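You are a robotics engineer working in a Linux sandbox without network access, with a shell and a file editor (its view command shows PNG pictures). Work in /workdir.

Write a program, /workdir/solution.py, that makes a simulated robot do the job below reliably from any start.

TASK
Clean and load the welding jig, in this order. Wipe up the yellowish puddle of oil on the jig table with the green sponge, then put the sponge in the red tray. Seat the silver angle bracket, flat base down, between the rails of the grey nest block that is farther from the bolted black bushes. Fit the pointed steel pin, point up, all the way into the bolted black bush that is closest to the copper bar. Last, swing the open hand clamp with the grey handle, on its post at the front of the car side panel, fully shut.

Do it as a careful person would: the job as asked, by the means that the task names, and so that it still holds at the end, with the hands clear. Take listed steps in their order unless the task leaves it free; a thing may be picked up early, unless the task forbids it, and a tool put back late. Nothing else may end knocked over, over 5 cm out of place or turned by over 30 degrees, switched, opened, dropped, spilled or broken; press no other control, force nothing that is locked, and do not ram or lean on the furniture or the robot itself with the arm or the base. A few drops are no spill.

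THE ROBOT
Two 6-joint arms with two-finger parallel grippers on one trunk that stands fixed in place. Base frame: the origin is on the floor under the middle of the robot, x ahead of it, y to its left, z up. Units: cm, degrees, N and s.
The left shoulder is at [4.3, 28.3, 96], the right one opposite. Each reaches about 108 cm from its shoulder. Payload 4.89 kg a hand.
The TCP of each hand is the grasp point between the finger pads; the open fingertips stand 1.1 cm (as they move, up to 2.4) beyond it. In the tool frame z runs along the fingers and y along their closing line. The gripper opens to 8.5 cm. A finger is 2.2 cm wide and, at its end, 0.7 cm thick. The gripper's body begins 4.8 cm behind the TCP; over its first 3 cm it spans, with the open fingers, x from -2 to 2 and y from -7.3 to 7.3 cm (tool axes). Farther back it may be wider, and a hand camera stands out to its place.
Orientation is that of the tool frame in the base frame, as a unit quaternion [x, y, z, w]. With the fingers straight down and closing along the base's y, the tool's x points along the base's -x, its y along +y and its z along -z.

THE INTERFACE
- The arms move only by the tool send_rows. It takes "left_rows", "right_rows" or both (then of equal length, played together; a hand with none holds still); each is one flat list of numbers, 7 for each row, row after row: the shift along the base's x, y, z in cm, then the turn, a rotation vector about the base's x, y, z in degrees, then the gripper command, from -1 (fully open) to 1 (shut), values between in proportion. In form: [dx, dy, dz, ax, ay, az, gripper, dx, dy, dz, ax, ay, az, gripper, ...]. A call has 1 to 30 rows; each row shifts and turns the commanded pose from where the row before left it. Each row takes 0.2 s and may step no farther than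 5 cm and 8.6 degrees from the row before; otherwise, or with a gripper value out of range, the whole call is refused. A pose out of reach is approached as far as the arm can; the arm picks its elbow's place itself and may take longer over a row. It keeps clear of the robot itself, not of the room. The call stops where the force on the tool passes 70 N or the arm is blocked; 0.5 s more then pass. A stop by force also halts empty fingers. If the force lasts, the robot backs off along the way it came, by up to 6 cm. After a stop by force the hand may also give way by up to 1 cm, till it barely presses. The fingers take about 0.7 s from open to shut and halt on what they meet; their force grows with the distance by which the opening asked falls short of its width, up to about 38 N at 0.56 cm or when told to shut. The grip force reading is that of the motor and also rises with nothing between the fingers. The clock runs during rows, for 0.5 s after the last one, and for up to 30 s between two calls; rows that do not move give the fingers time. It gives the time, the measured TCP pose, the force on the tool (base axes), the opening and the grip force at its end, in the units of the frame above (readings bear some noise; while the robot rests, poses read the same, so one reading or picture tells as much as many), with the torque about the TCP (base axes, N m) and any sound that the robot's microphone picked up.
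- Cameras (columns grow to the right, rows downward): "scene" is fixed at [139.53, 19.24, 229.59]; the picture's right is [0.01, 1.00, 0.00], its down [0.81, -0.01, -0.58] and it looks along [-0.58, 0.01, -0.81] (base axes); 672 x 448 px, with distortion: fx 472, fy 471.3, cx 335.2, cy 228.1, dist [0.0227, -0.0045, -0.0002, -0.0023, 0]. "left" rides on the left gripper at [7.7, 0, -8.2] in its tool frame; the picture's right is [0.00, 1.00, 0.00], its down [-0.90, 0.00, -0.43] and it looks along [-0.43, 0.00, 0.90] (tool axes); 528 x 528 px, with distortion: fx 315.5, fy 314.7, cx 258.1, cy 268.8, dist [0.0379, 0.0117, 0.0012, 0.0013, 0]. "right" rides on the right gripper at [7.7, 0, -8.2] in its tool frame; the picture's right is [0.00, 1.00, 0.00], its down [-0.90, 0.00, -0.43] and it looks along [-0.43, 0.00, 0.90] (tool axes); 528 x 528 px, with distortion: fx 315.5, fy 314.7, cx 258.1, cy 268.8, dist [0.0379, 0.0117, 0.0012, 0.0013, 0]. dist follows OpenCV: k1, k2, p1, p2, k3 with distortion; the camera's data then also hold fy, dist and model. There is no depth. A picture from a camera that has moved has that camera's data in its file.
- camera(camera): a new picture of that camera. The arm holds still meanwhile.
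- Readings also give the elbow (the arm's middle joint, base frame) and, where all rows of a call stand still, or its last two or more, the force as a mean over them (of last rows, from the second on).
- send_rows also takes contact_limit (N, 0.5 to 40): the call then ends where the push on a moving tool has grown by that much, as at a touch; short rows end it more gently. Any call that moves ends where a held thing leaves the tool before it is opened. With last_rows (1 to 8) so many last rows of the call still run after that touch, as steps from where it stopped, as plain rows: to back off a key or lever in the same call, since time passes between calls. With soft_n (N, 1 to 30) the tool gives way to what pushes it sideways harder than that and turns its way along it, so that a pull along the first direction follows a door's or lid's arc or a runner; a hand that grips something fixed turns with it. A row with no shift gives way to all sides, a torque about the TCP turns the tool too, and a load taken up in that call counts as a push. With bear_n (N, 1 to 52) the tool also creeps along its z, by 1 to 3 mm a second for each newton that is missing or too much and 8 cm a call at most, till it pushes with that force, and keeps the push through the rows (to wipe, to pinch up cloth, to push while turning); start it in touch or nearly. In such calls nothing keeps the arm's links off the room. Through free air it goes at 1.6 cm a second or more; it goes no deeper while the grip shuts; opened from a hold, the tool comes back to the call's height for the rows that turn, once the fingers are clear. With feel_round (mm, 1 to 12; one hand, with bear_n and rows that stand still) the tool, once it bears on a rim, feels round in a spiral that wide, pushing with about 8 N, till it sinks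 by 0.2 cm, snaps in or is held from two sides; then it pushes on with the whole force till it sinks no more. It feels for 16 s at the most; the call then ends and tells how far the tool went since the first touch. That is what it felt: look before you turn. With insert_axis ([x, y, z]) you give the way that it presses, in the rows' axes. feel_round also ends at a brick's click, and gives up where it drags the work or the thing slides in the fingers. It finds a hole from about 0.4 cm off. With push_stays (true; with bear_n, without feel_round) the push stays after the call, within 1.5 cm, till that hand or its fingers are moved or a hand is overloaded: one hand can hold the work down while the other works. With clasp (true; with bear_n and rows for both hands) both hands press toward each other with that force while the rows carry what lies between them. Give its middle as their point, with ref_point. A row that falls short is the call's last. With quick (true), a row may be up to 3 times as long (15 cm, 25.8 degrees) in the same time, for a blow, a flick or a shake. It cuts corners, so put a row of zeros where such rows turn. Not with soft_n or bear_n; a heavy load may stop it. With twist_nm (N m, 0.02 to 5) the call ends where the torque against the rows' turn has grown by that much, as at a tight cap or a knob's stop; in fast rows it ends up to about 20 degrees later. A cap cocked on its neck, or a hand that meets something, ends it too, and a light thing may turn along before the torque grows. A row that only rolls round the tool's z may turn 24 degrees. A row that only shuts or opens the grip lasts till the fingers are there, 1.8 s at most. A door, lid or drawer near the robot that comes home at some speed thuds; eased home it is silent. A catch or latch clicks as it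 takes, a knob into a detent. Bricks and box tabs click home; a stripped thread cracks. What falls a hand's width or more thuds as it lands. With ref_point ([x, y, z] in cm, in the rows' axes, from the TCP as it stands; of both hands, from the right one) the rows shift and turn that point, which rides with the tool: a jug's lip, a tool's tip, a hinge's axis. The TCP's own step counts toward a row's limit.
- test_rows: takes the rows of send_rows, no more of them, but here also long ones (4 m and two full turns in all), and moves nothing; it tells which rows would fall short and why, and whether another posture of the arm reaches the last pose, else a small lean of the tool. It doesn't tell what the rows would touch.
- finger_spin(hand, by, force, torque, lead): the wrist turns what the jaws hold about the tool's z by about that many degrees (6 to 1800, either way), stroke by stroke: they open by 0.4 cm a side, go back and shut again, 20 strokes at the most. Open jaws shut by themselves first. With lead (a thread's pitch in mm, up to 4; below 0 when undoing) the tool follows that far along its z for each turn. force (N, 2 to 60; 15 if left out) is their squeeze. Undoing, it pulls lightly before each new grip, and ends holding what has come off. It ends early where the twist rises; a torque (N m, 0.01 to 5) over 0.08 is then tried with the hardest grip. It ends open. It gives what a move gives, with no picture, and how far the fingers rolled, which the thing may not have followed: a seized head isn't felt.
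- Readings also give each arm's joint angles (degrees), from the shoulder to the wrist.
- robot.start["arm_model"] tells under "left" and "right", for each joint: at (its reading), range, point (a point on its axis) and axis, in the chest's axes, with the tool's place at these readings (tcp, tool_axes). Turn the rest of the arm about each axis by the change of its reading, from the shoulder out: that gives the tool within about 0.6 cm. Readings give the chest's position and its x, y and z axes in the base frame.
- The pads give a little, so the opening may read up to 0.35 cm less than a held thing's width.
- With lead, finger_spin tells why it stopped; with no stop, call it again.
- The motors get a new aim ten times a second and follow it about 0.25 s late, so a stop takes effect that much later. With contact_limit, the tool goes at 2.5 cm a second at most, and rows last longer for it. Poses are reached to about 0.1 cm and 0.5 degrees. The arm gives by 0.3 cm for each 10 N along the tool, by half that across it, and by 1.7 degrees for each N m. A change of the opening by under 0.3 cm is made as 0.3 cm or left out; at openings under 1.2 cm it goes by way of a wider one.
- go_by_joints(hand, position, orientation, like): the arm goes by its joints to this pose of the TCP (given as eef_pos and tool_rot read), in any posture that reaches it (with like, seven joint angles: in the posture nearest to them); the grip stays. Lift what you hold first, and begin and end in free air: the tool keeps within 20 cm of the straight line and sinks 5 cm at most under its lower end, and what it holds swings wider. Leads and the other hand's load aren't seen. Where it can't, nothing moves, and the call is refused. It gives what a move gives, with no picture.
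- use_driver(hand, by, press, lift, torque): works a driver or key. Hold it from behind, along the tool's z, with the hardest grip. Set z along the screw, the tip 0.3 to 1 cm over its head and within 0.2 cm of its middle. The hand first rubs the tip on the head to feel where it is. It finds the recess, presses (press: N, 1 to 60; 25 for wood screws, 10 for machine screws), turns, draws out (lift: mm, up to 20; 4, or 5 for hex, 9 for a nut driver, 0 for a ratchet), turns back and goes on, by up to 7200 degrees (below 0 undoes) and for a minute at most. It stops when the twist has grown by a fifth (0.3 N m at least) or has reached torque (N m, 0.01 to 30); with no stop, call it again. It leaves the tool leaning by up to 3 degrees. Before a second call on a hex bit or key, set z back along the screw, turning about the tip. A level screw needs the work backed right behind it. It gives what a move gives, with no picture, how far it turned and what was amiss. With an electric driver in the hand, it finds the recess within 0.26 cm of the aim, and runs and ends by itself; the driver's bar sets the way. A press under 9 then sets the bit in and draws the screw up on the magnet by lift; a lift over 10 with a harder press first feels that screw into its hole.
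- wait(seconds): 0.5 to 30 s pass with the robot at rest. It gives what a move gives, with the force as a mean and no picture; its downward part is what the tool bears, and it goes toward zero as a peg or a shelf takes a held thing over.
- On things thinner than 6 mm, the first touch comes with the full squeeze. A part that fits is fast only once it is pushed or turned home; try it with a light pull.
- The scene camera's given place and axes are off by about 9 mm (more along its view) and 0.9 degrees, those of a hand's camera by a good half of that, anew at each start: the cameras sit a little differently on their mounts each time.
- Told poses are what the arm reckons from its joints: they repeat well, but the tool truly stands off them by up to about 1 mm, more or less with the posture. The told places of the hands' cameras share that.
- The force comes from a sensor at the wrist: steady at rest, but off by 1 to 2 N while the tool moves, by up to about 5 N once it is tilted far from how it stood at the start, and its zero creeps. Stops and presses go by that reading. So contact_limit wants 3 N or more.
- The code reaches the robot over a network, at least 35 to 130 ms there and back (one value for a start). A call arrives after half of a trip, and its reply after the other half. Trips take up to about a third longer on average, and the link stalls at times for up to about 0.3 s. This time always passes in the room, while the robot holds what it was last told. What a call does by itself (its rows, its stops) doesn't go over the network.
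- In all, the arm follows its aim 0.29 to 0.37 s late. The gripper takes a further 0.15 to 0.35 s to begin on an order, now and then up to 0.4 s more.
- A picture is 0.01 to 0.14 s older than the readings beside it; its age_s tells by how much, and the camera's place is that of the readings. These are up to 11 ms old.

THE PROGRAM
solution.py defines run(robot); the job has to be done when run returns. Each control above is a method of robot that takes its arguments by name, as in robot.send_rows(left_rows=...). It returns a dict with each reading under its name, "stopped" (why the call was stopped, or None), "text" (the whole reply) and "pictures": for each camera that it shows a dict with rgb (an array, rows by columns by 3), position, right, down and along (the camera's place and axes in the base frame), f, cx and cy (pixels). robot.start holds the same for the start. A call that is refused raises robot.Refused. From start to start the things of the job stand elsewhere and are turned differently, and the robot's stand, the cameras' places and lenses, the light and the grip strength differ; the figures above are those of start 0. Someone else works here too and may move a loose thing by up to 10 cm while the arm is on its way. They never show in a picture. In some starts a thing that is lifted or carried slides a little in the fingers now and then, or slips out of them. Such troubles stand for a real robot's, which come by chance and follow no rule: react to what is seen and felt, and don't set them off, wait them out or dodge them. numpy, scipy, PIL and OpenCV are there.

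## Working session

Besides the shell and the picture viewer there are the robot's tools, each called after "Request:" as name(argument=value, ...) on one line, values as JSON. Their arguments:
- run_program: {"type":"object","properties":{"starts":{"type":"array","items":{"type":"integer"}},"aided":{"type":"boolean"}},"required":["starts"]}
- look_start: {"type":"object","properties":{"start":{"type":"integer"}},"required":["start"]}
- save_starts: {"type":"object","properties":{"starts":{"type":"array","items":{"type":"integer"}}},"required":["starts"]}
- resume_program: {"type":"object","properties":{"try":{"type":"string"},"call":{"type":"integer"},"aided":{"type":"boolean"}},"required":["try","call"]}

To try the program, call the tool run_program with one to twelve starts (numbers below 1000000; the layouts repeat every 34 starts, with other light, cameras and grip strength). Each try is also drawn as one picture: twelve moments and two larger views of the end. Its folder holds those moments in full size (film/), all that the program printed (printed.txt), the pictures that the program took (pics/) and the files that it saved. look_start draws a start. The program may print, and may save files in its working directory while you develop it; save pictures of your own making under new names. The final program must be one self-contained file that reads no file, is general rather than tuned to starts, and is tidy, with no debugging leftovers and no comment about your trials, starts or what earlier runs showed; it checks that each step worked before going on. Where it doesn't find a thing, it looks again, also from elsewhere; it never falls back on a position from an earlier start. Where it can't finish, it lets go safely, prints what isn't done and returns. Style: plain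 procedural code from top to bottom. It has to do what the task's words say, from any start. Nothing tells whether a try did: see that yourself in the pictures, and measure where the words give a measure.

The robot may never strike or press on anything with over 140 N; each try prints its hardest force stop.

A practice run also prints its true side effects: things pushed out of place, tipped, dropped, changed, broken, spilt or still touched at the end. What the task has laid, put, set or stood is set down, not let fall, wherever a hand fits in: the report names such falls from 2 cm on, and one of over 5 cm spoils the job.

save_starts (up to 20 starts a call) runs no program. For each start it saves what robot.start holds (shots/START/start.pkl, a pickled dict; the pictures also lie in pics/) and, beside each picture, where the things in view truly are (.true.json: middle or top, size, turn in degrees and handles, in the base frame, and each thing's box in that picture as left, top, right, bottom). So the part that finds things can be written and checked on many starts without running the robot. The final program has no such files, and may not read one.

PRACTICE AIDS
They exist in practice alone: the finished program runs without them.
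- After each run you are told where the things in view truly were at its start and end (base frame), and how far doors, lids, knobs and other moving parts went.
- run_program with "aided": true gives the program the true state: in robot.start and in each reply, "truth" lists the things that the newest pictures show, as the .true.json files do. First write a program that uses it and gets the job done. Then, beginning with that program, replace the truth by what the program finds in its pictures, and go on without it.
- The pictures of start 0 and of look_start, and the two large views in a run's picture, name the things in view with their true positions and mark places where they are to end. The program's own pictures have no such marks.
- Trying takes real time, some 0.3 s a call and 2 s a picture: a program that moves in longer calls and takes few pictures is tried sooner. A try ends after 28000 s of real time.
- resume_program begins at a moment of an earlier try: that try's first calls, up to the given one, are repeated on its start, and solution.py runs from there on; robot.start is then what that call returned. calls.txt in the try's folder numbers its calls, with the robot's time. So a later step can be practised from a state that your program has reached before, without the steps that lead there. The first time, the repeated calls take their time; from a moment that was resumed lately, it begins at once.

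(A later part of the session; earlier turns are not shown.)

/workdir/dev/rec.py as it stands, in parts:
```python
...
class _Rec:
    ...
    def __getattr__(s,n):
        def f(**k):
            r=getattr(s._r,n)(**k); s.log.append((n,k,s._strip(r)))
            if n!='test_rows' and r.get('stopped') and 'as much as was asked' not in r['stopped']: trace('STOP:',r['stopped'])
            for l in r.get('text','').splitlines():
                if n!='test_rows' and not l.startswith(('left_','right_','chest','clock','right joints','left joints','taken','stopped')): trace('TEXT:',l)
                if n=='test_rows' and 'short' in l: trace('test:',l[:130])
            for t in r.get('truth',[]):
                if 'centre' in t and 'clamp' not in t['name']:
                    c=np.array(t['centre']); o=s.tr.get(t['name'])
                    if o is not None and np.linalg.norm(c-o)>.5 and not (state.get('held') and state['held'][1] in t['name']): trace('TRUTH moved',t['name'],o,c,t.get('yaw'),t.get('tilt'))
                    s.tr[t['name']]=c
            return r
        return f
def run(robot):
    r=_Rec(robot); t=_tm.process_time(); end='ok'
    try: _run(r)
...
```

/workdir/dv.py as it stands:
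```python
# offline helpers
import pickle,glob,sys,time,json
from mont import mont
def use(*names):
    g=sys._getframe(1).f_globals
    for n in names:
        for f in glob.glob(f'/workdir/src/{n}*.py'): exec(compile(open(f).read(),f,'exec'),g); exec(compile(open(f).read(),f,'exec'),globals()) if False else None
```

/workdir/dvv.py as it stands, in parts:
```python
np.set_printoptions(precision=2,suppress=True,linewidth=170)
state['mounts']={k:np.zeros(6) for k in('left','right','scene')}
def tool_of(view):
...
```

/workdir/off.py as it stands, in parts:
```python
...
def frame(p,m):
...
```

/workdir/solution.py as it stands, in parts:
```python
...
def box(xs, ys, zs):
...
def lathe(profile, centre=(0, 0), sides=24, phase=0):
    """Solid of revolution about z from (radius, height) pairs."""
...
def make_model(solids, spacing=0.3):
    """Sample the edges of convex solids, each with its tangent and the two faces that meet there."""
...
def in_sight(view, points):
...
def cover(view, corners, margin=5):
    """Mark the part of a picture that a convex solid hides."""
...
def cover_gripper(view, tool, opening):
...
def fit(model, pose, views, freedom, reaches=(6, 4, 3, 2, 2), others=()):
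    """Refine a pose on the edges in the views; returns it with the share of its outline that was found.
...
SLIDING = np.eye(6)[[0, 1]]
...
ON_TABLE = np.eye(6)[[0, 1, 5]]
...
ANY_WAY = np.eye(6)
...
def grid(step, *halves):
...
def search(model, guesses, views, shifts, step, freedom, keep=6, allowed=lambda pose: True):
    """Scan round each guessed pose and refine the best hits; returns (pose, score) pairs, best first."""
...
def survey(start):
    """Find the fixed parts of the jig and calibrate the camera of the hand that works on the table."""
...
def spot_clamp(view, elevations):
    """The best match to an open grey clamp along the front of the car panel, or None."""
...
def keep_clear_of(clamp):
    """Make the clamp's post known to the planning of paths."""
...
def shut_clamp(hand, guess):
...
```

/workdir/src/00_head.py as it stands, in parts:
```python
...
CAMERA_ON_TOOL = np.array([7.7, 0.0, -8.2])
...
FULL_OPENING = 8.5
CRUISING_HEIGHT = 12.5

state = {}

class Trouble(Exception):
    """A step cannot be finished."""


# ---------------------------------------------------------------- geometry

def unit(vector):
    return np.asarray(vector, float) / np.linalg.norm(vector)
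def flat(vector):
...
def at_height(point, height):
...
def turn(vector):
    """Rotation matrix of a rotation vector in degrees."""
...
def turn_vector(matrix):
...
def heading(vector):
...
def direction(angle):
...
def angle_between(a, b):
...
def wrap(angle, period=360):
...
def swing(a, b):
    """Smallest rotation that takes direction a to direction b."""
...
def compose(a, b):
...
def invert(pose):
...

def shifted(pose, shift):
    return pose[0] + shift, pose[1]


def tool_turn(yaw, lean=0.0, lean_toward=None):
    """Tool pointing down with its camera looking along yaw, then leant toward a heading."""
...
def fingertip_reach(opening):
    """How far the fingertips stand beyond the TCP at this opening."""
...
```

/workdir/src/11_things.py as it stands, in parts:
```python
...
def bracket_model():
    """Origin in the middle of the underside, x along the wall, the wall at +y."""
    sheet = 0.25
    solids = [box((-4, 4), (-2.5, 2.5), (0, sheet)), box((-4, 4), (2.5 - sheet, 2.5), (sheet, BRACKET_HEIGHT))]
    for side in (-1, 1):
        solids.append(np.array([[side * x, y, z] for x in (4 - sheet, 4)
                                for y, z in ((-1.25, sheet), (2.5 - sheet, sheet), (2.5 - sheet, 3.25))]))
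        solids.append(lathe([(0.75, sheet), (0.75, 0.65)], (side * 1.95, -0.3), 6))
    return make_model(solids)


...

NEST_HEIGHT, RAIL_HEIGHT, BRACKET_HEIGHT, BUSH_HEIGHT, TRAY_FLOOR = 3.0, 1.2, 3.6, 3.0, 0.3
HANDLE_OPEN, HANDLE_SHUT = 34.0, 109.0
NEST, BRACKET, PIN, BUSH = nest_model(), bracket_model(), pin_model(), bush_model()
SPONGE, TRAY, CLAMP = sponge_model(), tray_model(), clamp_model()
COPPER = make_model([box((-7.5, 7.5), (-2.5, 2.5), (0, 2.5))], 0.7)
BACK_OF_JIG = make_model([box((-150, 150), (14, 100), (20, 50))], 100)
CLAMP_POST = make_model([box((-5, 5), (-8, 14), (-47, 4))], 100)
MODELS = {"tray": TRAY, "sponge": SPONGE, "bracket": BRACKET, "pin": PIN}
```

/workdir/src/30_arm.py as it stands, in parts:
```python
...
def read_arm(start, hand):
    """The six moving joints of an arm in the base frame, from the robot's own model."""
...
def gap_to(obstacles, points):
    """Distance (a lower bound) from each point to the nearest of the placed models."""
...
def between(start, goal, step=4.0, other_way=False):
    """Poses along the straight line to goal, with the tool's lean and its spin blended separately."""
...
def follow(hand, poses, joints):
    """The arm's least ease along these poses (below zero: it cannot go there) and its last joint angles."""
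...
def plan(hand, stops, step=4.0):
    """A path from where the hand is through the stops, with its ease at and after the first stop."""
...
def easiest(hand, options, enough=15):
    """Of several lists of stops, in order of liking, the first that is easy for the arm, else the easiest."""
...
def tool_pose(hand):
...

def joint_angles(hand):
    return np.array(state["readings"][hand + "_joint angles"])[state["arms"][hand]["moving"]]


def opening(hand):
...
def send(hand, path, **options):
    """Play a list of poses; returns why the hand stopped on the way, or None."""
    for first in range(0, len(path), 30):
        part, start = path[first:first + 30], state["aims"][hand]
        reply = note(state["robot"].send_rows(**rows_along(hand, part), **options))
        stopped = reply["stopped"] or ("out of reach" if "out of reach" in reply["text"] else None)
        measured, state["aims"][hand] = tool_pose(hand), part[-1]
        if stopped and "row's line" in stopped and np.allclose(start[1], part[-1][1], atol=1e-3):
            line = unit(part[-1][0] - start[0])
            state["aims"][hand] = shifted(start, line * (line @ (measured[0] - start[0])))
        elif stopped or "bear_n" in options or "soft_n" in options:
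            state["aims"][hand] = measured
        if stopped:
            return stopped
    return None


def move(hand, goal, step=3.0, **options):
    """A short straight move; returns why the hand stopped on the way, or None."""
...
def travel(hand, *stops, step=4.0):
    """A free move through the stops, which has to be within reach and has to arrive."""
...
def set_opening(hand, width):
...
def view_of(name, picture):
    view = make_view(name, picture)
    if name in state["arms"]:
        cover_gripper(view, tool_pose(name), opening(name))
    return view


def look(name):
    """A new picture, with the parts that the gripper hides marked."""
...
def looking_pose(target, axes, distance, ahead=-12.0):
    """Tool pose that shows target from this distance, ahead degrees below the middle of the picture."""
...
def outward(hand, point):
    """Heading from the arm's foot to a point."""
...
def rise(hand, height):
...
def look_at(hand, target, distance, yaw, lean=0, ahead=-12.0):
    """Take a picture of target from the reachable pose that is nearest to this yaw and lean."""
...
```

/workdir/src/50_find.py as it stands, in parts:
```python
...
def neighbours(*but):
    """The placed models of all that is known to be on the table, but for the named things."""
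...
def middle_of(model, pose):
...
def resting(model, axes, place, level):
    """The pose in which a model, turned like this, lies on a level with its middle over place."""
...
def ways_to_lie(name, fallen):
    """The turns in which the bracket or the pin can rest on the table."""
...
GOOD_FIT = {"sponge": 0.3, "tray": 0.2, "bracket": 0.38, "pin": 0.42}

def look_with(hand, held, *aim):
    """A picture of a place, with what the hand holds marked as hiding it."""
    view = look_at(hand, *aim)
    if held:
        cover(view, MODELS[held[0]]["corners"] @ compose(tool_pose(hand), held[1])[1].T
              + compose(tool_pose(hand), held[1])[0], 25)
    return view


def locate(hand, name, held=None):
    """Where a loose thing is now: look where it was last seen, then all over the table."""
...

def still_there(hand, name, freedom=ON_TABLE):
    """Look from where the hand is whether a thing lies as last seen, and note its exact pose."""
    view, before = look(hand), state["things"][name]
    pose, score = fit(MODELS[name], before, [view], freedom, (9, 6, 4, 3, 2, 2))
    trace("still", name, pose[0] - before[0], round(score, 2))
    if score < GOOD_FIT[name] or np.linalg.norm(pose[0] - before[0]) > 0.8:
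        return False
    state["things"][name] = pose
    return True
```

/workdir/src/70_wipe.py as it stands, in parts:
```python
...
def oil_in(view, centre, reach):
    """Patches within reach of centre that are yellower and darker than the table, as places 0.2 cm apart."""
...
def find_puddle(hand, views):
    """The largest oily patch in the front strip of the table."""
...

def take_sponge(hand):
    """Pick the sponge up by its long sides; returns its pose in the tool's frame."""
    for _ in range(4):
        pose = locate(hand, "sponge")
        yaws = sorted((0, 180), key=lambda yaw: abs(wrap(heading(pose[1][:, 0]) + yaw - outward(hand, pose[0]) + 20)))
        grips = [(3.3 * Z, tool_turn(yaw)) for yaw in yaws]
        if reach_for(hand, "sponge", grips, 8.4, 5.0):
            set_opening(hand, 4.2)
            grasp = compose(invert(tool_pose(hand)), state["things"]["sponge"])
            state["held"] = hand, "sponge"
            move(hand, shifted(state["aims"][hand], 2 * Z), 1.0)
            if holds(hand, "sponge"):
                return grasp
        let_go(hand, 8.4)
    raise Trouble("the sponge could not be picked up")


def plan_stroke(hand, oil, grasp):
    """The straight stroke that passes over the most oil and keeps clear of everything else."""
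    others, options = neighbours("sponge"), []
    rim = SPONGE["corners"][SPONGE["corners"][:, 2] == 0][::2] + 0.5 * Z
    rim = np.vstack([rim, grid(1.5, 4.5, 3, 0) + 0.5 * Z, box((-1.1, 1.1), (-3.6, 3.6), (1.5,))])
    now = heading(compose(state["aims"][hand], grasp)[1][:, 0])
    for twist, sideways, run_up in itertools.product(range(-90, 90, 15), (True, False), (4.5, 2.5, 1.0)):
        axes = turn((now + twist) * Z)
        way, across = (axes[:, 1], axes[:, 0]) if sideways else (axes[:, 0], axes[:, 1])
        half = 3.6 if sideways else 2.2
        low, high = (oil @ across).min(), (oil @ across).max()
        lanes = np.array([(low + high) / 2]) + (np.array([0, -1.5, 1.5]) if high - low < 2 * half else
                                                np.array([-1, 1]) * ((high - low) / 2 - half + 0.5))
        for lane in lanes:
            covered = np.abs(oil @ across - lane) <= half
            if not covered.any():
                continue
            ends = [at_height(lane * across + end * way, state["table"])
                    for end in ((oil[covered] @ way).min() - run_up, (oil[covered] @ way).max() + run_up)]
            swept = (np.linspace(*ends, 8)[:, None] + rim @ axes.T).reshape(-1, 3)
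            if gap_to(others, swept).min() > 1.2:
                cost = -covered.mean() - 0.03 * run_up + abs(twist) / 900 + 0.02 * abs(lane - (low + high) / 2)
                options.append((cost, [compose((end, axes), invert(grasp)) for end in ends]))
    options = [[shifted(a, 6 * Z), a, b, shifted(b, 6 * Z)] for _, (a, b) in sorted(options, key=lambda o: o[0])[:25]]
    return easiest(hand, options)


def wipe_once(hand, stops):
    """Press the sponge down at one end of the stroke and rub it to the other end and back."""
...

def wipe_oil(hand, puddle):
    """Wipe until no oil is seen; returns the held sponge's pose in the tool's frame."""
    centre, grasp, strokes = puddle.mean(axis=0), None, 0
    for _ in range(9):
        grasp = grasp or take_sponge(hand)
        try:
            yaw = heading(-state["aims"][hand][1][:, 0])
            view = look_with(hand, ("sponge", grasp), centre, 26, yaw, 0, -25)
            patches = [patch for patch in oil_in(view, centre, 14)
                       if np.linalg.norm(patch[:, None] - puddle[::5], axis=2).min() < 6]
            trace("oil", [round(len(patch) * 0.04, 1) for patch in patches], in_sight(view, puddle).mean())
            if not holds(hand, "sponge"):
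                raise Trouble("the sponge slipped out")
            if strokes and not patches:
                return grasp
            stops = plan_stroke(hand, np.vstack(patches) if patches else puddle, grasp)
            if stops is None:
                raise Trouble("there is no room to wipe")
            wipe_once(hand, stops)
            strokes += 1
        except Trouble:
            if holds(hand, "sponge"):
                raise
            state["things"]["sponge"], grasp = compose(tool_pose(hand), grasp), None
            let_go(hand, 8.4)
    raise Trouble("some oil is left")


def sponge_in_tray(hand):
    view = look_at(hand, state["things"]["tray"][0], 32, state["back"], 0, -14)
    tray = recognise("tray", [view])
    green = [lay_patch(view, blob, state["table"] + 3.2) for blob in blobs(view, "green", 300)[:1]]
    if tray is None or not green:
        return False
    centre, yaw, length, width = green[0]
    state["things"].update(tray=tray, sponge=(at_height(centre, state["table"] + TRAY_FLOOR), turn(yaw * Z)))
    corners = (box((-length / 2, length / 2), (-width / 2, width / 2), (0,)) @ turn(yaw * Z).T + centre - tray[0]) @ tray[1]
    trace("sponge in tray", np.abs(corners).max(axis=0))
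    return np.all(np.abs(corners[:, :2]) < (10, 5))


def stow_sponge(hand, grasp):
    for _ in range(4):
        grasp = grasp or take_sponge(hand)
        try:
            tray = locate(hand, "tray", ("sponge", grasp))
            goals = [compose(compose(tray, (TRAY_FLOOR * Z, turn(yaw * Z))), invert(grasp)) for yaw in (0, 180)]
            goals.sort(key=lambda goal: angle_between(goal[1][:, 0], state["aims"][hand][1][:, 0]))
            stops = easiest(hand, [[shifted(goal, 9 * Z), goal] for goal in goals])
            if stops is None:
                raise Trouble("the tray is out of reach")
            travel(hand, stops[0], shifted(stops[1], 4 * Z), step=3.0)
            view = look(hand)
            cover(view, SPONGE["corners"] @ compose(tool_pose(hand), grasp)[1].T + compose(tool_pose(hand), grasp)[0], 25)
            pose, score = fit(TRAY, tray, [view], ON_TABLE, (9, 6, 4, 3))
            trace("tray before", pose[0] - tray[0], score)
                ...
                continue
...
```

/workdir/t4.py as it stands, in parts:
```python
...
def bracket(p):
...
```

View /workdir/start0/pics/000_scene.png

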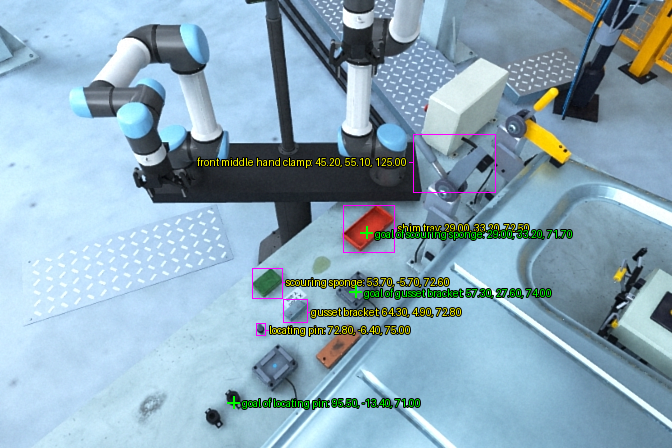

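```bash
cd /workdir && cp -r src src_v1 && python3 - <<'EOF'
import re
def sub(f,a,b,n=1):
    s=open(f).read(); assert a in s,(f,a); open(f,'w').write(s.replace(a,b,n))
sub('src/00_head.py','''    """A step cannot be finished."""
''','''    """A step cannot be finished."""


class Mishap(Trouble):
    """A thing has been moved or has slipped out of the fingers, so the attempt begins anew."""
''')
sub('src/00_head.py','CRUISING_HEIGHT = 12.5\n','CRUISING_HEIGHT = 12.5\nATTEMPTS = 10\n')
sub('src/11_things.py','''        solids.append(lathe([(0.75, sheet), (0.75, 0.65)], (side * 1.95, -0.3), 6))
    return make_model(solids)
''','''        solids.append(lathe([(0.75, sheet), (0.75, 0.85)], (side * 2, -0.3), 6, -15))
        solids.append(lathe([(0.38, 0.85), (0.38, 0.87)], (side * 2, -0.3), 6, -15))
    return make_model(solids, 0.2)
''')
sub('src/11_things.py','3.0, 1.2, 3.6, 3.0, 0.3','3.0, 1.2, 3.55, 3.0, 0.3')
sub('src/30_arm.py','''        if stopped:
            return stopped
    return None
''','''        if stopped and "left the tool" in stopped:
            raise Mishap("the held thing slipped out")
        if stopped:
            return stopped
    return None
''')
sub('src/50_find.py','''def look_with(hand, held, *aim):
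    """A picture of a place, with what the hand holds marked as hiding it."""
    view = look_at(hand, *aim)
    if held:
        cover(view, MODELS[held[0]]["corners"] @ compose(tool_pose(hand), held[1])[1].T
              + compose(tool_pose(hand), held[1])[0], 25)
    return view


def locate(hand, name, held=None):''','''def locate(hand, name):''')
sub('src/50_find.py','look_with(hand, held, ','look_at(hand, ',5)
sub('src/30_arm.py','''        cover_gripper(view, tool_pose(name), opening(name))
''','''        cover_gripper(view, tool_pose(name), opening(name))
        if state["held"] == "sponge":
            cover(view, placed(SPONGE["corners"], held_pose(name)), 25)
''')
sub('src/30_arm.py','''def joint_angles(hand):''','''def held_pose(hand):
    return compose(tool_pose(hand), state["grasp"])


def joint_angles(hand):''')
sub('src/00_head.py','''def shifted(pose, shift):''','''def placed(points, pose):
    return points @ pose[1].T + pose[0]


def shifted(pose, shift):''')
EOF
cat > src/60_handle.py <<'EOF'


# ---------------------------------------------------------------- picking up and carrying

def hand_points(width):
    """Points on the outside of the fingers, the gripper's body and the camera, in the tool's frame."""
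    tip, outer = fingertip_reach(width), width / 2 + 0.75
    return np.vstack([box((-1.1, 0, 1.1), (-outer, -width / 2, width / 2, outer), (tip, tip - 1.2, tip - 2.4)),
                      box((-1.5, 1.5), (-outer - 0.8, outer + 0.8), (tip - 2.4, tip - 3.6)),
                      box((-2, 2), (-outer - 2.2, outer + 2.2), (tip - 4.8,)),
                      box((-3, 0, 3), (-7.3, -3.5, 0, 3.5, 7.3), (-6.5,)),
                      box((-2, 2), (-2.5, 2.5), (-2, 1.5)) + CAMERA_ON_TOOL])


def thickness(name, grip):
    """How much of a thing is between the pads; a grip is the tool's pose in the thing's own frame."""
    if name == "bracket":
        return 8.0 if abs(grip[1][0, 1]) > 0.7 else 0.25
    return {"sponge": 6.6, "pin": 1.8}[name]


def roomy_opening(name, grip):
    return min(thickness(name, grip) + 1.9, FULL_OPENING)


def room_for_hand(name, pose, grip):
    """Whether the open hand can come down round a thing at this pose, and go up from it."""
    points = placed(hand_points(roomy_opening(name, grip)), compose(pose, grip))
    points = np.vstack([points + lift * Z for lift in (0, 1.5, 3)])
    return min(gap_to(neighbours(name), points).min(), points[:, 2].min() - state["table"]) > 0.12


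def carrying_path(name, grasp, start, goal, other_way):
    """Tool poses that bring a held thing from just over start to just over goal, clear of all below."""
    tools = [compose(pose, invert(grasp)) for pose in (start, goal)]
    tools = tools[:1] + between(*tools, 2.0, other_way)
    load = np.vstack([placed(MODELS[name]["points"][::7], grasp), hand_points(thickness(name, invert(grasp)))])
    points = np.vstack([placed(load, tool) for tool in tools])
    floor = np.full(len(points), state["table"])
    for model, pose in neighbours(name):
        heights = placed(model["corners"], pose)[:, 2]
        near = gap_to([(model, pose)], np.c_[points[:, :2], np.full(len(points), heights.min() + 0.2)]) < 2.5
        floor[near] = np.maximum(floor[near], heights.max())
    lifts = (floor + 1.2 - points[:, 2]).reshape(len(tools), -1).max(axis=1)
    heights = np.array([tool[0][2] for tool in tools]) + np.maximum(lifts, 0)
    steps_apart = np.abs(np.subtract.outer(*[np.arange(len(tools))] * 2))
    heights = (heights - 0.8 * np.maximum(steps_apart - 1, 0)).max(axis=1)
    return [(at_height(tool[0], height), tool[1]) for tool, height in zip(tools, heights)]


def ways_to_take(name, pose, grips):
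    """For each grip that leaves room for the hand: the tool's poses over the thing and on it."""
    return [[shifted(compose(pose, grip), 5 * Z), compose(pose, grip)] for grip in grips if room_for_hand(name, pose, grip)]


def ways_to_bring(hand, name, pose, grips, goals):
    """The tool's poses for each way of taking a thing and bringing it to one of the goals."""
    takes = [take for take in ways_to_take(name, pose, grips) if plan(hand, take, 8.0)[1] > 0]
    goals = sorted(goals, key=lambda goal: np.linalg.norm(turn_vector(goal[1] @ pose[1].T)))
    for other_way, take, goal in itertools.product((False, True), takes, goals):
        grip = compose(invert(pose), take[1])
        if room_for_hand(name, goal, grip):
            yield take + carrying_path(name, invert(grip), pose, goal, other_way) + [compose(goal, grip)]


def lower_to_touch(hand, goal, force, step=0.3):
    """Go down to goal unless something is touched first; returns whether it was."""
    return move(hand, goal, step, contact_limit=force) is not None


def check_hold(hand):
    """The fingers have to stand at the width of the thing and press on it."""
    least, most, force = {"sponge": (1.5, 6.5, 2.5), "bracket": (0.08, 8.3, 8), "pin": (0.6, 2.8, 8)}[state["held"]]
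    if not (least < opening(hand) < most and state["readings"][hand + "_grasp_force"] > force):
        raise Mishap(f"the {state['held']} is not in the fingers")


def pick_up(hand, name, stops):
    """Bring the open fingers round a thing, watching that it stays where it was seen, and shut them."""
    hover, grip = stops[0], compose(invert(state["things"][name]), stops[1])
    freedom = SLIDING if name == "pin" and state["things"][name][1][2, 2] > 0.99 else ON_TABLE
    travel(hand, (at_height(hover[0], max(hover[0][2], state["table"] + CRUISING_HEIGHT - 2)), hover[1]))
    set_opening(hand, roomy_opening(name, grip))
    goal = compose(confirm(hand, name, freedom), grip)
    travel(hand, shifted(goal, 3.5 * Z))
    if lower_to_touch(hand, goal, 5, 0.5) and tool_pose(hand)[0][2] > goal[0][2] + 0.3:
        raise Mishap(f"the fingers met something on their way to the {name}")
    goal = compose(confirm(hand, name, freedom), grip)
    if np.linalg.norm(flat(goal[0] - tool_pose(hand)[0])) > 0.15:
        move(hand, goal)
    for width in {"sponge": (4.2,), "bracket": (0,), "pin": (2.3, 0)}[name]:
        set_opening(hand, width)
    if name != "sponge":
        pose, score = search(MODELS[name], [state["things"][name]], [look(hand)], grid(0.1, 0.5, 0.5, 0), 0.1, freedom)[0]
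        trace("gripped", pose[0] - state["things"][name][0], score)
        state["things"][name] = pose
    state.update(held=name, grasp=compose(invert(tool_pose(hand)), state["things"][name]))
    check_hold(hand)


def carry(hand, goal, short=0.0):
    """Lift the held thing and bring it over goal, or to this distance short of it."""
    start = compose(state["aims"][hand], state["grasp"])
    paths = [carrying_path(state["held"], state["grasp"], start, goal, other_way) for other_way in (False, True)]
    path = max(paths, key=lambda path: min(plan(hand, path)[1], 5))
    travel(hand, path[0], step=2.0)
    travel(hand, *[pose for pose in path[1:] if np.linalg.norm(flat(pose[0] - path[-1][0])) >= short])


def let_go(hand, width=None):
    """Open the fingers a little, and take the hand straight up and clear."""
    if state["held"]:
        state["things"][state["held"]] = held_pose(hand)
        width = width or roomy_opening(state["held"], invert(state["grasp"]))
        state["held"] = None
        set_opening(hand, width)
    rise(hand, state["table"] + CRUISING_HEIGHT)


def set_down(hand):
    """Lower the held thing till it rests on something, and let go."""
    gap = placed(MODELS[state["held"]]["corners"], held_pose(hand))[:, 2].min() - state["table"]
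    lower_to_touch(hand, shifted(state["aims"][hand], -(gap + 0.3) * Z), 3.5)
    let_go(hand)


def start_anew(hand):
    """After a mishap: take the hand clear, and expect a lost thing on the table below it."""
    lost = state["held"]
    let_go(hand)
    if lost:
        model, before = MODELS[lost], state["things"][lost]
        level = swing(before[1][:, 2], Z) @ before[1]
        state["things"][lost] = resting(model, level, middle_of(model, before), state["table"])


def watch_grasp(hand, view):
    """See whether the held part has slid between the pads, and note how it is held now."""
    check_hold(hand)
    tool, model, before = tool_pose(hand), MODELS[state["held"]], held_pose(hand)
    between_pads = [np.r_[tool[1][:, 0], 0, 0, 0], np.r_[tool[1][:, 2], 0, 0, 0], np.r_[0, 0, 0, tool[1][:, 1]]]
    unmoved = fit(model, before, [view], np.zeros((1, 6)), (2,))[1]
    guesses = [compose(compose(tool, (Z, turn(angle * Y))), shifted(state["grasp"], -Z)) for angle in range(-36, 37, 4)]
    found = search(model, guesses, [view], grid(0.15, 1.8, 0, 1.8) @ tool[1].T, 0.15, between_pads, 4)
    found += [fit(model, before, [view], between_pads, reaches) for reaches in ((2, 2, 2), (6, 4, 3, 2, 2))]
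    pose, score = max(found, key=lambda result: result[1])
    trace("in hand", state["held"], unmoved, score, (pose[0] - before[0]) @ tool[1], turn_vector(pose[1] @ before[1].T) @ tool[1])
    if score > max(unmoved + 0.1, 0.3):
        state["grasp"] = compose(invert(tool), pose)


def line_up(hand, wanted):
    """Bring the held thing to a pose, and correct the small error with which the arm settles there."""
    move(hand, compose(wanted, invert(state["grasp"])), 1.0)
    for count in range(12):
        miss = flat(wanted[0] - held_pose(hand)[0])
        if np.linalg.norm(miss) < 0.03 + 0.005 * count:
            break
        move(hand, shifted(state["aims"][hand], 0.7 * miss))
    trace("lined up", count, miss)


def spiral(step):
    """Sideways nudges that try the middle twice and then ever wider rings round it."""
    rings = [ring * step * direction(angle + 45 * ring) for ring in (1, 2) for angle in range(0, 360, 90 // ring)]
    return [np.zeros(3)] * 2 + rings
EOF
python3 - <<'EOF'
def sub(f,a,b,n=1):
    s=open(f).read(); assert a in s,(f,a); open(f,'w').write(s.replace(a,b,n))
s=open('/workdir/src/50_find.py').read()
s=s[:s.index('def still_there')]+'''def confirm(hand, name, freedom):
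    """Look from where the hand is whether a thing lies as last seen; returns its exact pose."""
    before = state["things"][name]
    pose, score = fit(MODELS[name], before, [look(hand)], freedom, (9, 6, 4, 3, 2, 2))
    trace("still", name, pose[0] - before[0], round(score, 2))
    if score < GOOD_FIT[name] or np.linalg.norm(pose[0] - before[0]) > 0.8:
        raise Mishap(f"the {name} has been moved")
    state["things"][name] = pose
    return pose
'''
open('/workdir/src/50_find.py','w').write(s)

s=open('/workdir/src/70_wipe.py').read()
a=s.index('def take_sponge'); b=s.index('def plan_stroke')
s=s[:a]+'''def take_sponge(hand):
    """Pick the sponge up by its long sides, unless the hand has it."""
    if not state["held"]:
        pose = locate(hand, "sponge")
        yaws = sorted((0, 180), key=lambda yaw: abs(wrap(heading(pose[1][:, 0]) + yaw - outward(hand, pose[0]) + 20)))
        stops = easiest(hand, ways_to_take("sponge", pose, [(3.3 * Z, tool_turn(yaw)) for yaw in yaws]))
        if stops is None:
            raise Trouble("there is no room to take the sponge")
        pick_up(hand, "sponge", stops)


'''+s[b:]
s=s.replace('def plan_stroke(hand, oil, grasp):','def plan_stroke(hand, oil):').replace('''    others, options = neighbours("sponge"), []
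''','''    others, grasp, options = neighbours("sponge"), state["grasp"], []
''')
a=s.index('def wipe_oil'); b=s.index('def sponge_in_tray')
s=s[:a]+'''def wipe_oil(hand, puddle):
    """Wipe until no oil is seen."""
    centre, strokes = puddle.mean(axis=0), 0
    for _ in range(2 * ATTEMPTS):
        try:
            take_sponge(hand)
            view = look_at(hand, centre, 26, heading(-state["aims"][hand][1][:, 0]), 0, -25)
            check_hold(hand)
            patches = [patch for patch in oil_in(view, centre, 14)
                       if np.linalg.norm(patch[:, None] - puddle[::5], axis=2).min() < 6]
            trace("oil", [round(len(patch) * 0.04, 1) for patch in patches], in_sight(view, puddle).mean())
            if strokes and not patches:
                return
            stops = plan_stroke(hand, np.vstack(patches) if patches else puddle)
            if stops is None:
                raise Trouble("there is no room to wipe")
            wipe_once(hand, stops)
            strokes += 1
        except Mishap:
            start_anew(hand)
    raise Trouble("some oil is left")


'''+s[b:]
a=s.index('def stow_sponge')
s=s[:a]+'''def lay_in_tray(hand):
    """Bring the held sponge over the tray, and set it down there if the tray has stayed in its place."""
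    tray = locate(hand, "tray")
    goals = [compose(compose(tray, (TRAY_FLOOR * Z, turn(yaw * Z))), invert(state["grasp"])) for yaw in (0, 180)]
    goals.sort(key=lambda goal: angle_between(goal[1][:, 0], state["aims"][hand][1][:, 0]))
    stops = easiest(hand, [[shifted(goal, 9 * Z), goal] for goal in goals])
    if stops is None:
        raise Trouble("the tray is out of reach")
    travel(hand, stops[0], shifted(stops[1], 4 * Z), step=3.0)
    pose, score = fit(TRAY, tray, [look(hand)], ON_TABLE, (9, 6, 4, 3))
    trace("tray before", pose[0] - tray[0], score)
    if score > GOOD_FIT["tray"] and np.linalg.norm(pose[0] - tray[0]) < 0.8:
        lower_to_touch(hand, shifted(stops[1], -0.8 * Z), 3.5, 0.4)
        trace("sponge down", tool_pose(hand)[0] - stops[1][0])
        let_go(hand, 7.0)


def stow_sponge(hand):
    for _ in range(ATTEMPTS):
        try:
            take_sponge(hand)
            lay_in_tray(hand)
        except Mishap:
            start_anew(hand)
        if not state["held"] and sponge_in_tray(hand):
            return
    raise Trouble("the sponge is not in the tray")
'''
open('/workdir/src/70_wipe.py','w').write(s)
EOF
cat > src/75_parts.py <<'EOF'


# ---------------------------------------------------------------- taking the bracket and the pin

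def bracket_grips(hand, pose):
    """Grips across the bracket's two gusseted ends, then pinches of its upright wall."""
    def handy_first(yaws):
        return sorted(yaws, key=lambda yaw: abs(wrap(heading(pose[1][:, 0]) + yaw - outward(hand, pose[0]))))

    grips = []
    for leans, yaws in (((15, 0, 30, -15, -30), (90, -90)), ((0, -15, 15, -28, 28), (0, 180)), ((45, -45, -60), (90, -90))):
        for lean, yaw in itertools.product(leans, handy_first(yaws)):
            axes = tool_turn(yaw, lean)
            half_tip = 1.1 * np.abs(axes[:, 0])
            if yaw % 180:
                tip, width = np.array([0, 2.35 - half_tip[1], 1.55 + half_tip[2]]), 8.0
            else:
                tip, width = np.array([0, 2.375, 1.75 + half_tip[2]]), 0.25
            grips.append((tip - axes[:, 2] * fingertip_reach(width), axes))
    return grips


def pin_grips(hand, pose):
    """Grips on the pin's upper shank that slant toward its foot."""
    axis, tools = pose[1][:, 2], []
    if axis[2] > 0.8:
        for lean, twist in itertools.product((40, 48), (35, -35, 60, -60, 90, -90, 125, -125)):
            toward = outward(hand, pose[0]) + twist
            axes = swing(Z, axis) @ tool_turn(toward + 180, lean, toward)
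            tools.append((pose[0] + 5.7 * axis - axes[:, 2], axes))
    else:
        for lean, twist in ((30, 0), (20, 0), (45, 180), (30, 180), (10, 0), (0, 0), (0, 180), (-25, 0), (-25, 180)):
            axes = tool_turn(heading(-axis) + twist, lean, heading(-axis))
            shank = pose[0] + 5.1 * axis
            tip = shank + Z * (1.1 * abs(axes[2, 0]) - 0.85)
            tools.append((tip - axes[:, 2] * fingertip_reach(1.8), axes))
    return [compose(invert(pose), tool) for tool in tools]


def choose_way(hand, name, pose, goals):
    grips = bracket_grips(hand, pose) if name == "bracket" else pin_grips(hand, pose)
    return easiest(hand, ways_to_bring(hand, name, pose, grips, goals))


def take_part(hand, name, goals):
    """Pick a part up in a grip that suits one of the goals, and return that goal.

    Where no such grip is to be had, the part is first laid on a free patch of the table.
    """
    for _ in range(2):
        pose = locate(hand, name)
        stops = direct = choose_way(hand, name, pose, goals)
        if direct is None:
            lying = max([axes for fallen in (False, True) for axes in ways_to_lie(name, fallen)], key=lambda axes: axes[2] @ pose[1][2])
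            spares = [resting(MODELS[name], turn(yaw * Z) @ lying, place, state["table"])
                      for yaw in range(0, 360, 45) for place in state["free places"]]
            spares = (spare for spare in spares if choose_way(hand, name, spare, goals))
            stops = choose_way(hand, name, pose, list(itertools.islice(spares, 6)))
        if stops is None:
            break
        goal = compose(stops[-1], compose(invert(stops[1]), pose))
        trace("way", name, direct is not None, "lean", angle_between(stops[1][1][:, 2], -Z), angle_between(stops[-1][1][:, 2], -Z), "yaw", heading(-stops[1][1][:, 0]), heading(-stops[-1][1][:, 0]), thickness(name, compose(invert(pose), stops[1])), plan(hand, stops)[1])
        pick_up(hand, name, stops)
        if direct:
            return goal
        carry(hand, goal)
        set_down(hand)
    raise Trouble(f"there is no room to take the {name}")


# ---------------------------------------------------------------- step 2: the bracket

def seats_in(nest):
    return [compose(nest, (np.zeros(3), turn(yaw * Z))) for yaw in (0, 180)]


def nearest_seat(nest, bracket):
    return max(seats_in(nest), key=lambda seat: seat[1][:, 0] @ bracket[1][:, 0])


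def lower_bracket(hand, nest):
    """Line the held bracket up with the pocket and lower it, with small nudges while it lands on a rail."""
    for nudge in spiral(0.08):
        view = look(hand)
        watch_grasp(hand, view)
        seen, score = fit(NEST, nest, [view], ON_TABLE, (4, 3, 2, 2), [(BRACKET, held_pose(hand))])
        trace("nest", round(score, 2), (seen[0] - nest[0]) @ nest[1], turn_vector(seen[1] @ nest[1].T))
        seat = nearest_seat(seen if score > 0.3 else nest, held_pose(hand))
        line_up(hand, compose(seat, (nudge + (RAIL_HEIGHT + 0.4) * Z, np.eye(3))))
        above = state["aims"][hand]
        lower_to_touch(hand, shifted(above, -(RAIL_HEIGHT + 0.8) * Z), 3.5, 0.15)
        trace("bracket down", nudge, held_pose(hand)[0][2] - nest[0][2])
        if held_pose(hand)[0][2] - nest[0][2] < 0.4:
            return
        move(hand, shifted(above, 0.5 * Z), 1.0)
    set_down(hand)


def bracket_seated(hand, nest):
    """Whether the bracket lies level on the floor of the pocket; on a rail it would tilt by 14 degrees."""
    views = [look_at(hand, nest[0], 22, state["back"] + twist, lean) for twist, lean in ((-50, 0), (10, 10))]
    guess = state["things"]["bracket"]
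    starts = [guess, nearest_seat(nest, guess)]
    pose, score = max([fit(BRACKET, start, views, ANY_WAY, others=[(NEST, nest)]) for start in starts],
                      key=lambda result: result[1])
    offset = (pose[0] - nest[0]) @ nest[1]
    trace("seated", round(score, 2), offset, angle_between(pose[1][:, 2], Z))
    if score > GOOD_FIT["bracket"]:
        state["things"]["bracket"] = pose
    return score > GOOD_FIT["bracket"] and np.abs(offset).max() < 0.3 and angle_between(pose[1][:, 2], Z) < 6


def seat_bracket(hand, nest):
    for _ in range(ATTEMPTS):
        try:
            carry(hand, take_part(hand, "bracket", seats_in(nest)))
            lower_bracket(hand, nest)
            let_go(hand)
            if bracket_seated(hand, nest):
                return
        except Mishap:
            start_anew(hand)
    raise Trouble("the bracket is not seated")


# ---------------------------------------------------------------- step 3: the pin

def upright_over(place, pin):
    return place, swing(pin[1][:, 2], Z) @ pin[1]


def lower_pin(hand, bush):
    """Line the held pin up with the bore and push it home, with small nudges while it lands on the rim."""
    for nudge in spiral(0.08):
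        watch_grasp(hand, look(hand))
        line_up(hand, upright_over(bush[0] + nudge + (BUSH_HEIGHT + 0.5) * Z, held_pose(hand)))
        above = state["aims"][hand]
        lower_to_touch(hand, shifted(above, -1.3 * Z), 3.5, 0.15)
        trace("pin down", nudge, held_pose(hand)[0][2] - bush[0][2])
        if held_pose(hand)[0][2] - bush[0][2] < BUSH_HEIGHT - 0.5:
            lower_to_touch(hand, shifted(above, -(BUSH_HEIGHT + 0.9) * Z), 10, 0.25)
            trace("pin home", held_pose(hand)[0][2] - bush[0][2])
            return
        move(hand, shifted(above, 0.5 * Z), 1.0)
    carry(hand, upright_over(state["free places"][0], held_pose(hand)))
    set_down(hand)


def pin_fitted(hand, bush):
    """Whether the pin stands in the bush with its collar down on the rim."""
    views = [look_at(hand, bush[0] + 4 * Z, 20, state["back"] + twist, lean) for twist, lean in ((-70, 30), (0, 30))]
    guess = state["things"]["pin"]
    starts = [guess, upright_over(bush[0], guess)]
    pose, score = max([fit(PIN, start, views, ANY_WAY, others=[(BUSH, bush)]) for start in starts],
                      key=lambda result: result[1])
    trace("fitted", round(score, 2), pose[0] - bush[0], angle_between(pose[1][:, 2], Z))
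    if score > GOOD_FIT["pin"]:
        state["things"]["pin"] = pose
    return score > GOOD_FIT["pin"] and abs(pose[0][2] - bush[0][2]) < 0.25 and np.linalg.norm(pose[0] - bush[0]) < 0.5


def fit_pin(hand, bush):
    for _ in range(ATTEMPTS):
        try:
            goal = take_part(hand, "pin", [(bush[0], turn(yaw * Z)) for yaw in range(0, 360, 30)])
            carry(hand, goal, short=4.5)
            view = look(hand)
            watch_grasp(hand, view)
            seen, score = fit(BUSH, bush, [view], SLIDING, (8, 5, 3, 2, 2), [(PIN, held_pose(hand))])
            trace("bush", round(score, 2), seen[0] - bush[0])
            carry(hand, upright_over(bush[0], goal))
            lower_pin(hand, seen if score > 0.4 else bush)
            let_go(hand)
            if pin_fitted(hand, bush):
                return
        except Mishap:
            start_anew(hand)
    raise Trouble("the pin is not in the bush")
EOF
cat > src/90_run.py <<'EOF'


def trace(*words):
    pass


def run(robot):
    start = robot.start
    state.clear()
    state.update(robot=robot, readings=dict(start), heard=[], room=[], table=0.0, things={}, fixed=[], held=None,
                 arms={hand: read_arm(start, hand) for hand in ("left", "right")},
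                 mounts={name: np.zeros(6) for name in ("left", "right", "scene")},
                 grips={"left": -1.0, "right": -1.0})
    state["aims"] = {hand: tool_pose(hand) for hand in state["arms"]}
    hand, nest, bush, views = survey(start)
    clamp = spot_clamp(view_of("scene", start["pictures"]["scene"]), (HANDLE_OPEN,))
    if clamp:
        keep_clear_of(clamp)
    puddle = find_puddle(hand, views)
    state["free places"] = [at_height(state["things"]["sponge"][0], state["table"]), puddle.mean(axis=0)]
    wipe_oil(hand, puddle)
    stow_sponge(hand)
    seat_bracket(hand, nest)
    fit_pin(hand, bush)
    shut_clamp(hand, clamp)
EOF
python3 - <<'EOF'
s=open('/workdir/dev/rec.py').read()
s=s.replace("not (state.get('held') and state['held'][1] in t['name'])","not (state.get('held') and state['held'] in t['name'])")
s=s.replace("""                    s.tr[t['name']]=c
""","""                    s.tr[t['name']]=c
                    if n=='camera' and state.get('held') and state['held'] in t['name']:
                        h=k['camera']; P=held_pose(h); T=tool_pose(h)
                        trace('   truth held',(c-middle_of(MODELS[state['held']],P))@T[1],'yaw',t.get('yaw'),'tilt',t.get('tilt'),'est yaw',round(heading(P[1][:,0]),1),'tilt',round(angle_between(P[1][:,2],Z),1))
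""")
open('/workdir/dev/rec.py','w').write(s)
s=open('/workdir/dvv.py').read()
s=s.replace("state['mounts']={k:np.zeros(6) for k in('left','right','scene')}","state['mounts']={k:np.zeros(6) for k in('left','right','scene')}; state['held']=None")
open('/workdir/dvv.py','w').write(s)
EOF
./mk.sh && python3 -m pyflakes solution.py 2>&1 | head
```

```text
python3.13: No module named pyflakes
```

```bash
cd /workdir && cat > t21.py <<'EOF'
from dv import *
use('00','10','11','2','30','40','50','60','70','75','80','90'); exec(open('dvv.py').read())
class Fake:
    Refused=Exception
    def test_rows(s,**k): return {'text':''}
def load(s,run='008'):
    d=f'runs/{run}_start{s}'; st=pickle.load(open(d+'/state.pkl','rb')); log=pickle.load(open(d+'/log.pkl','rb'))
    state.clear(); state.update(st); state['robot']=Fake(); state['held']=None
    fp=st['fixedposes']; state['fixed']=list(zip([COPPER,NEST,NEST,BUSH,BUSH],fp))
    nest,bush=fp[1],fp[3]; V=direction(st['back']); U=np.cross(V,Z); O=at_height(nest[0],st['table'])
    state['room']=[(BACK_OF_JIG,(O,turn((st['back']-90)*Z))),(CLAMP_POST,(at_height(O-28*U+11*V,117.5),turn((st['back']-90)*Z)))]
    rd={}
    for n,k,r in log[:60]:
        if n!='test_rows': rd.update(r)
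    state['readings']=rd; state['aims']={h:tool_pose(h) for h in('left','right')}
    J=turn((st['back']-90)*Z)
    state['things']=dict(tray=(O-24*U-16*V,J),sponge=(O-24*U-16*V+.3*Z,J),bracket=(O+21*U-11*V,J),pin=(O+35*U-13*V,J))
    state['free places']=[O+21*U-26*V,O+U-18*V]
    return nest,bush,O,U,V,J
def goto(pose):
    path,e=plan('right',[pose]); j=follow('right',path,joint_angles('right'))[1]
    a=np.array(state['readings']['right_joint angles']); a[state['arms']['right']['moving']]=j; state['readings']['right_joint angles']=a; state['aims']['right']=pose
def desc(name,pose,stops):
    if stops is None: return 'NONE'
    g=compose(invert(pose),stops[1])
    return 'th%.1f lean %d->%d yaw %d->%d ease %d n%d hmax %.1f'%(thickness(name,g),angle_between(stops[1][1][:,2],-Z),angle_between(stops[-1][1][:,2],-Z),heading(-stops[1][1][:,0]),heading(-stops[-1][1][:,0]),plan('right',stops)[1],len(stops),max(s[0][2] for s in stops[2:])-stops[1][0][2])
if __name__=='__main__':
  for s in (0,1,15,24,28,29,32):
    nest,bush,O,U,V,J=load(s)
    goto(looking_pose(state['things']['bracket'][0],tool_turn(state['back']),27,-14))
    t=time.time(); p=state['things']['bracket']; print(s,'bracket',desc('bracket',p,choose_way('right','bracket',p,seats_in(nest))),round(time.time()-t,1))
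    state['things']['bracket']=nest
    t=time.time(); p=state['things']['pin']; print(s,'pin    ',desc('pin',p,choose_way('right','pin',p,[(bush[0], turn(yaw * Z)) for yaw in range(0, 360, 30)])),round(time.time()-t,1))
EOF
python3 t21.py
```

```text
0 bracket th8.0 lean 14->14 yaw 44->45 ease 48 n16 hmax 5.4 0.2
0 pin     th1.8 lean 39->40 yaw -116->-131 ease 33 n16 hmax 5.4 0.2
1 bracket th8.0 lean 14->14 yaw 44->44 ease 52 n16 hmax 5.4 0.2
1 pin     th1.8 lean 39->39 yaw -121->-136 ease 32 n16 hmax 5.4 0.1
15 bracket th8.0 lean 14->14 yaw 45->45 ease 50 n16 hmax 5.4 0.2
15 pin     th1.8 lean 39->39 yaw -120->-105 ease 21 n16 hmax 5.4 0.1
24 bracket th8.0 lean 14->14 yaw 45->44 ease 32 n16 hmax 5.4 0.2
24 pin     th1.8 lean 39->39 yaw -115->-130 ease 32 n16 hmax 5.4 0.2
28 bracket th8.0 lean 14->14 yaw 0->0 ease 24 n16 hmax 5.4 0.2
28 pin     th1.8 lean 40->40 yaw 179->179 ease 20 n16 hmax 5.4 0.2
29 bracket th8.0 lean 14->14 yaw 45->45 ease 35 n16 hmax 5.4 0.2
29 pin     th1.8 lean 40->40 yaw -119->-134 ease 24 n16 hmax 5.4 0.2
32 bracket th8.0 lean 14->14 yaw 45->45 ease 36 n16 hmax 5.4 0.2
32 pin     th1.8 lean 39->39 yaw -97->-142 ease 15 n16 hmax 5.4 0.9
```

```bash
cd /workdir && nproc && cat > t22.py <<'EOF'
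exec(open('t21.py').read().split("if __name__")[0])
from multiprocessing import Pool
def way(name,pose,goals):
    state['things'][name]=pose
    stops=choose_way('right',name,pose,goals)
    if stops is not None: return 'direct '+desc(name,pose,stops)
    lying = max([axes for fallen in (False, True) for axes in ways_to_lie(name, fallen)], key=lambda axes: axes[2] @ pose[1][2])
    spares = [resting(MODELS[name], turn(yaw * Z) @ lying, place, state["table"]) for yaw in range(0, 360, 45) for place in state["free places"]]
    spares = (spare for spare in spares if choose_way('right', name, spare, goals))
    stops = choose_way('right', name, pose, list(itertools.islice(spares, 6)))
    return ('spare  ' if stops is not None else 'fail   ')+desc(name,pose,stops)
def job(a):
    s,kind,seed=a; rng=np.random.default_rng(seed); nest,bush,O,U,V,J=load(s); name=kind.split('_')[0]; M=MODELS[name]
    if name=='pin': state['things']['bracket']=nest
    home=state['things'][name][0]
    while True:
        off=rng.uniform(0,10)*direction(rng.uniform(0,360))
        if kind=='pin_fallen': off=rng.uniform(0,1)*(bush[0]-home)*rng.integers(2)+rng.uniform(2,6)*direction(rng.uniform(0,360))
        R={'pin':np.eye(3),'pin_fallen':turn(rng.uniform(0,360)*Z)@turn(97*Y),'bracket':turn(rng.uniform(-25,25)*Z)@J,'bracket_back':turn(rng.uniform(0,360)*Z)@turn(-90*X)}[kind]
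        p=resting(M,R,home+off,state['table'])
        if gap_to(neighbours(name),placed(M['points'],p)).min()>0.05: break
    goto(looking_pose(p[0],tool_turn(state['back'],10),27,-14))
    t=time.time(); r=way(name,p,seats_in(nest) if name=='bracket' else [(bush[0], turn(yaw * Z)) for yaw in range(0, 360, 30)])
    m=middle_of(M,p)-O
    return f"{s} {kind} U{m@U:.0f} V{m@V:.0f} head {heading(p[1][:,2 if name=='pin' else 0])-state['back']:.0f} gap {gap_to(neighbours(name),placed(M['points'],p)).min():.1f} {r} t{time.time()-t:.1f}"
if __name__=='__main__':
    kinds=sys.argv[1].split(','); N=int(sys.argv[2])
    with Pool() as P:
        for kind in kinds:
            R=P.map(job,[(s,kind,1000*s+i) for s in (0,1,15,24,28,29,32) for i in range(N)],1)
            print(kind,{k:sum(k in r for r in R) for k in('direct','spare','fail')}, 'max t',max(float(r.split(' t')[-1]) for r in R))
            for r in [r for r in R if 'direct' not in r][:25]: print('  ',r)
            open(f'v/{kind}.txt','w').write('\n'.join(R))
EOF
export OMP_NUM_THREADS=1 OPENBLAS_NUM_THREADS=1; time python3 t22.py bracket,pin,pin_fallen 12
```

```text
2
bracket {'direct': 84, 'spare': 0, 'fail': 0} max t 0.4
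pin {'direct': 84, 'spare': 0, 'fail': 0} max t 15.0
pin_fallen {'direct': 63, 'spare': 9, 'fail': 12} max t 13.8
   0 pin_fallen U50 V-5 head 127 gap 1.0 fail   NONE t5.0
   0 pin_fallen U51 V-2 head -116 gap 0.2 fail   NONE t4.8
   0 pin_fallen U44 V-7 head 102 gap 0.9 fail   NONE t4.9
   0 pin_fallen U52 V0 head -157 gap 0.1 fail   NONE t6.6
   0 pin_fallen U50 V-6 head -20 gap 2.3 spare  th1.8 lean 0->0 yaw 25->45 ease 20 n22 hmax 5.4 t6.5
   1 pin_fallen U52 V1 head 132 gap 0.9 fail   NONE t1.0
   24 pin_fallen U40 V-10 head -11 gap 1.1 spare  th1.8 lean 0->0 yaw 34->45 ease 34 n17 hmax 5.2 t7.0
   24 pin_fallen U42 V-7 head -70 gap 0.1 fail   NONE t4.3
   24 pin_fallen U47 V-9 head 11 gap 0.3 spare  th1.8 lean 0->0 yaw -124->-89 ease 17 n21 hmax 5.3 t5.5
   28 pin_fallen U50 V-8 head 7 gap 2.5 spare  th1.8 lean 0->0 yaw -172->-135 ease 18 n30 hmax 5.3 t7.4
   29 pin_fallen U52 V-4 head -143 gap 0.9 fail   NONE t1.1
   29 pin_fallen U34 V-9 head 27 gap 1.1 spare  th1.8 lean 0->0 yaw -108->-90 ease 32 n15 hmax 5.3 t6.4
   29 pin_fallen U36 V-9 head -38 gap 0.9 spare  th1.8 lean 0->0 yaw 6->0 ease 30 n16 hmax 5.3 t6.7
   29 pin_fallen U37 V-12 head -59 gap 4.3 spare  th1.8 lean 9->9 yaw 166->-180 ease 22 n23 hmax 1.2 t7.4
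   29 pin_fallen U44 V-8 head 52 gap 0.1 fail   NONE t5.4
   29 pin_fallen U53 V-6 head -178 gap 0.5 fail   NONE t1.1
   29 pin_fallen U49 V-9 head -24 gap 2.7 spare  th1.8 lean 24->24 yaw 20->0 ease 36 n21 hmax 5.2 t6.0
   32 pin_fallen U33 V-19 head -40 gap 10.2 spare  th1.8 lean 0->0 yaw 5->0 ease 55 n11 hmax 1.2 t13.8
   32 pin_fallen U50 V-6 head -186 gap 2.4 fail   NONE t13.5
   32 pin_fallen U48 V-3 head 19 gap 0.8 fail   NONE t8.8
   32 pin_fallen U49 V-4 head -15 gap 1.5 fail   NONE t10.6
real	2m40.229s
user	5m5.232s
sys	0m4.485s
```

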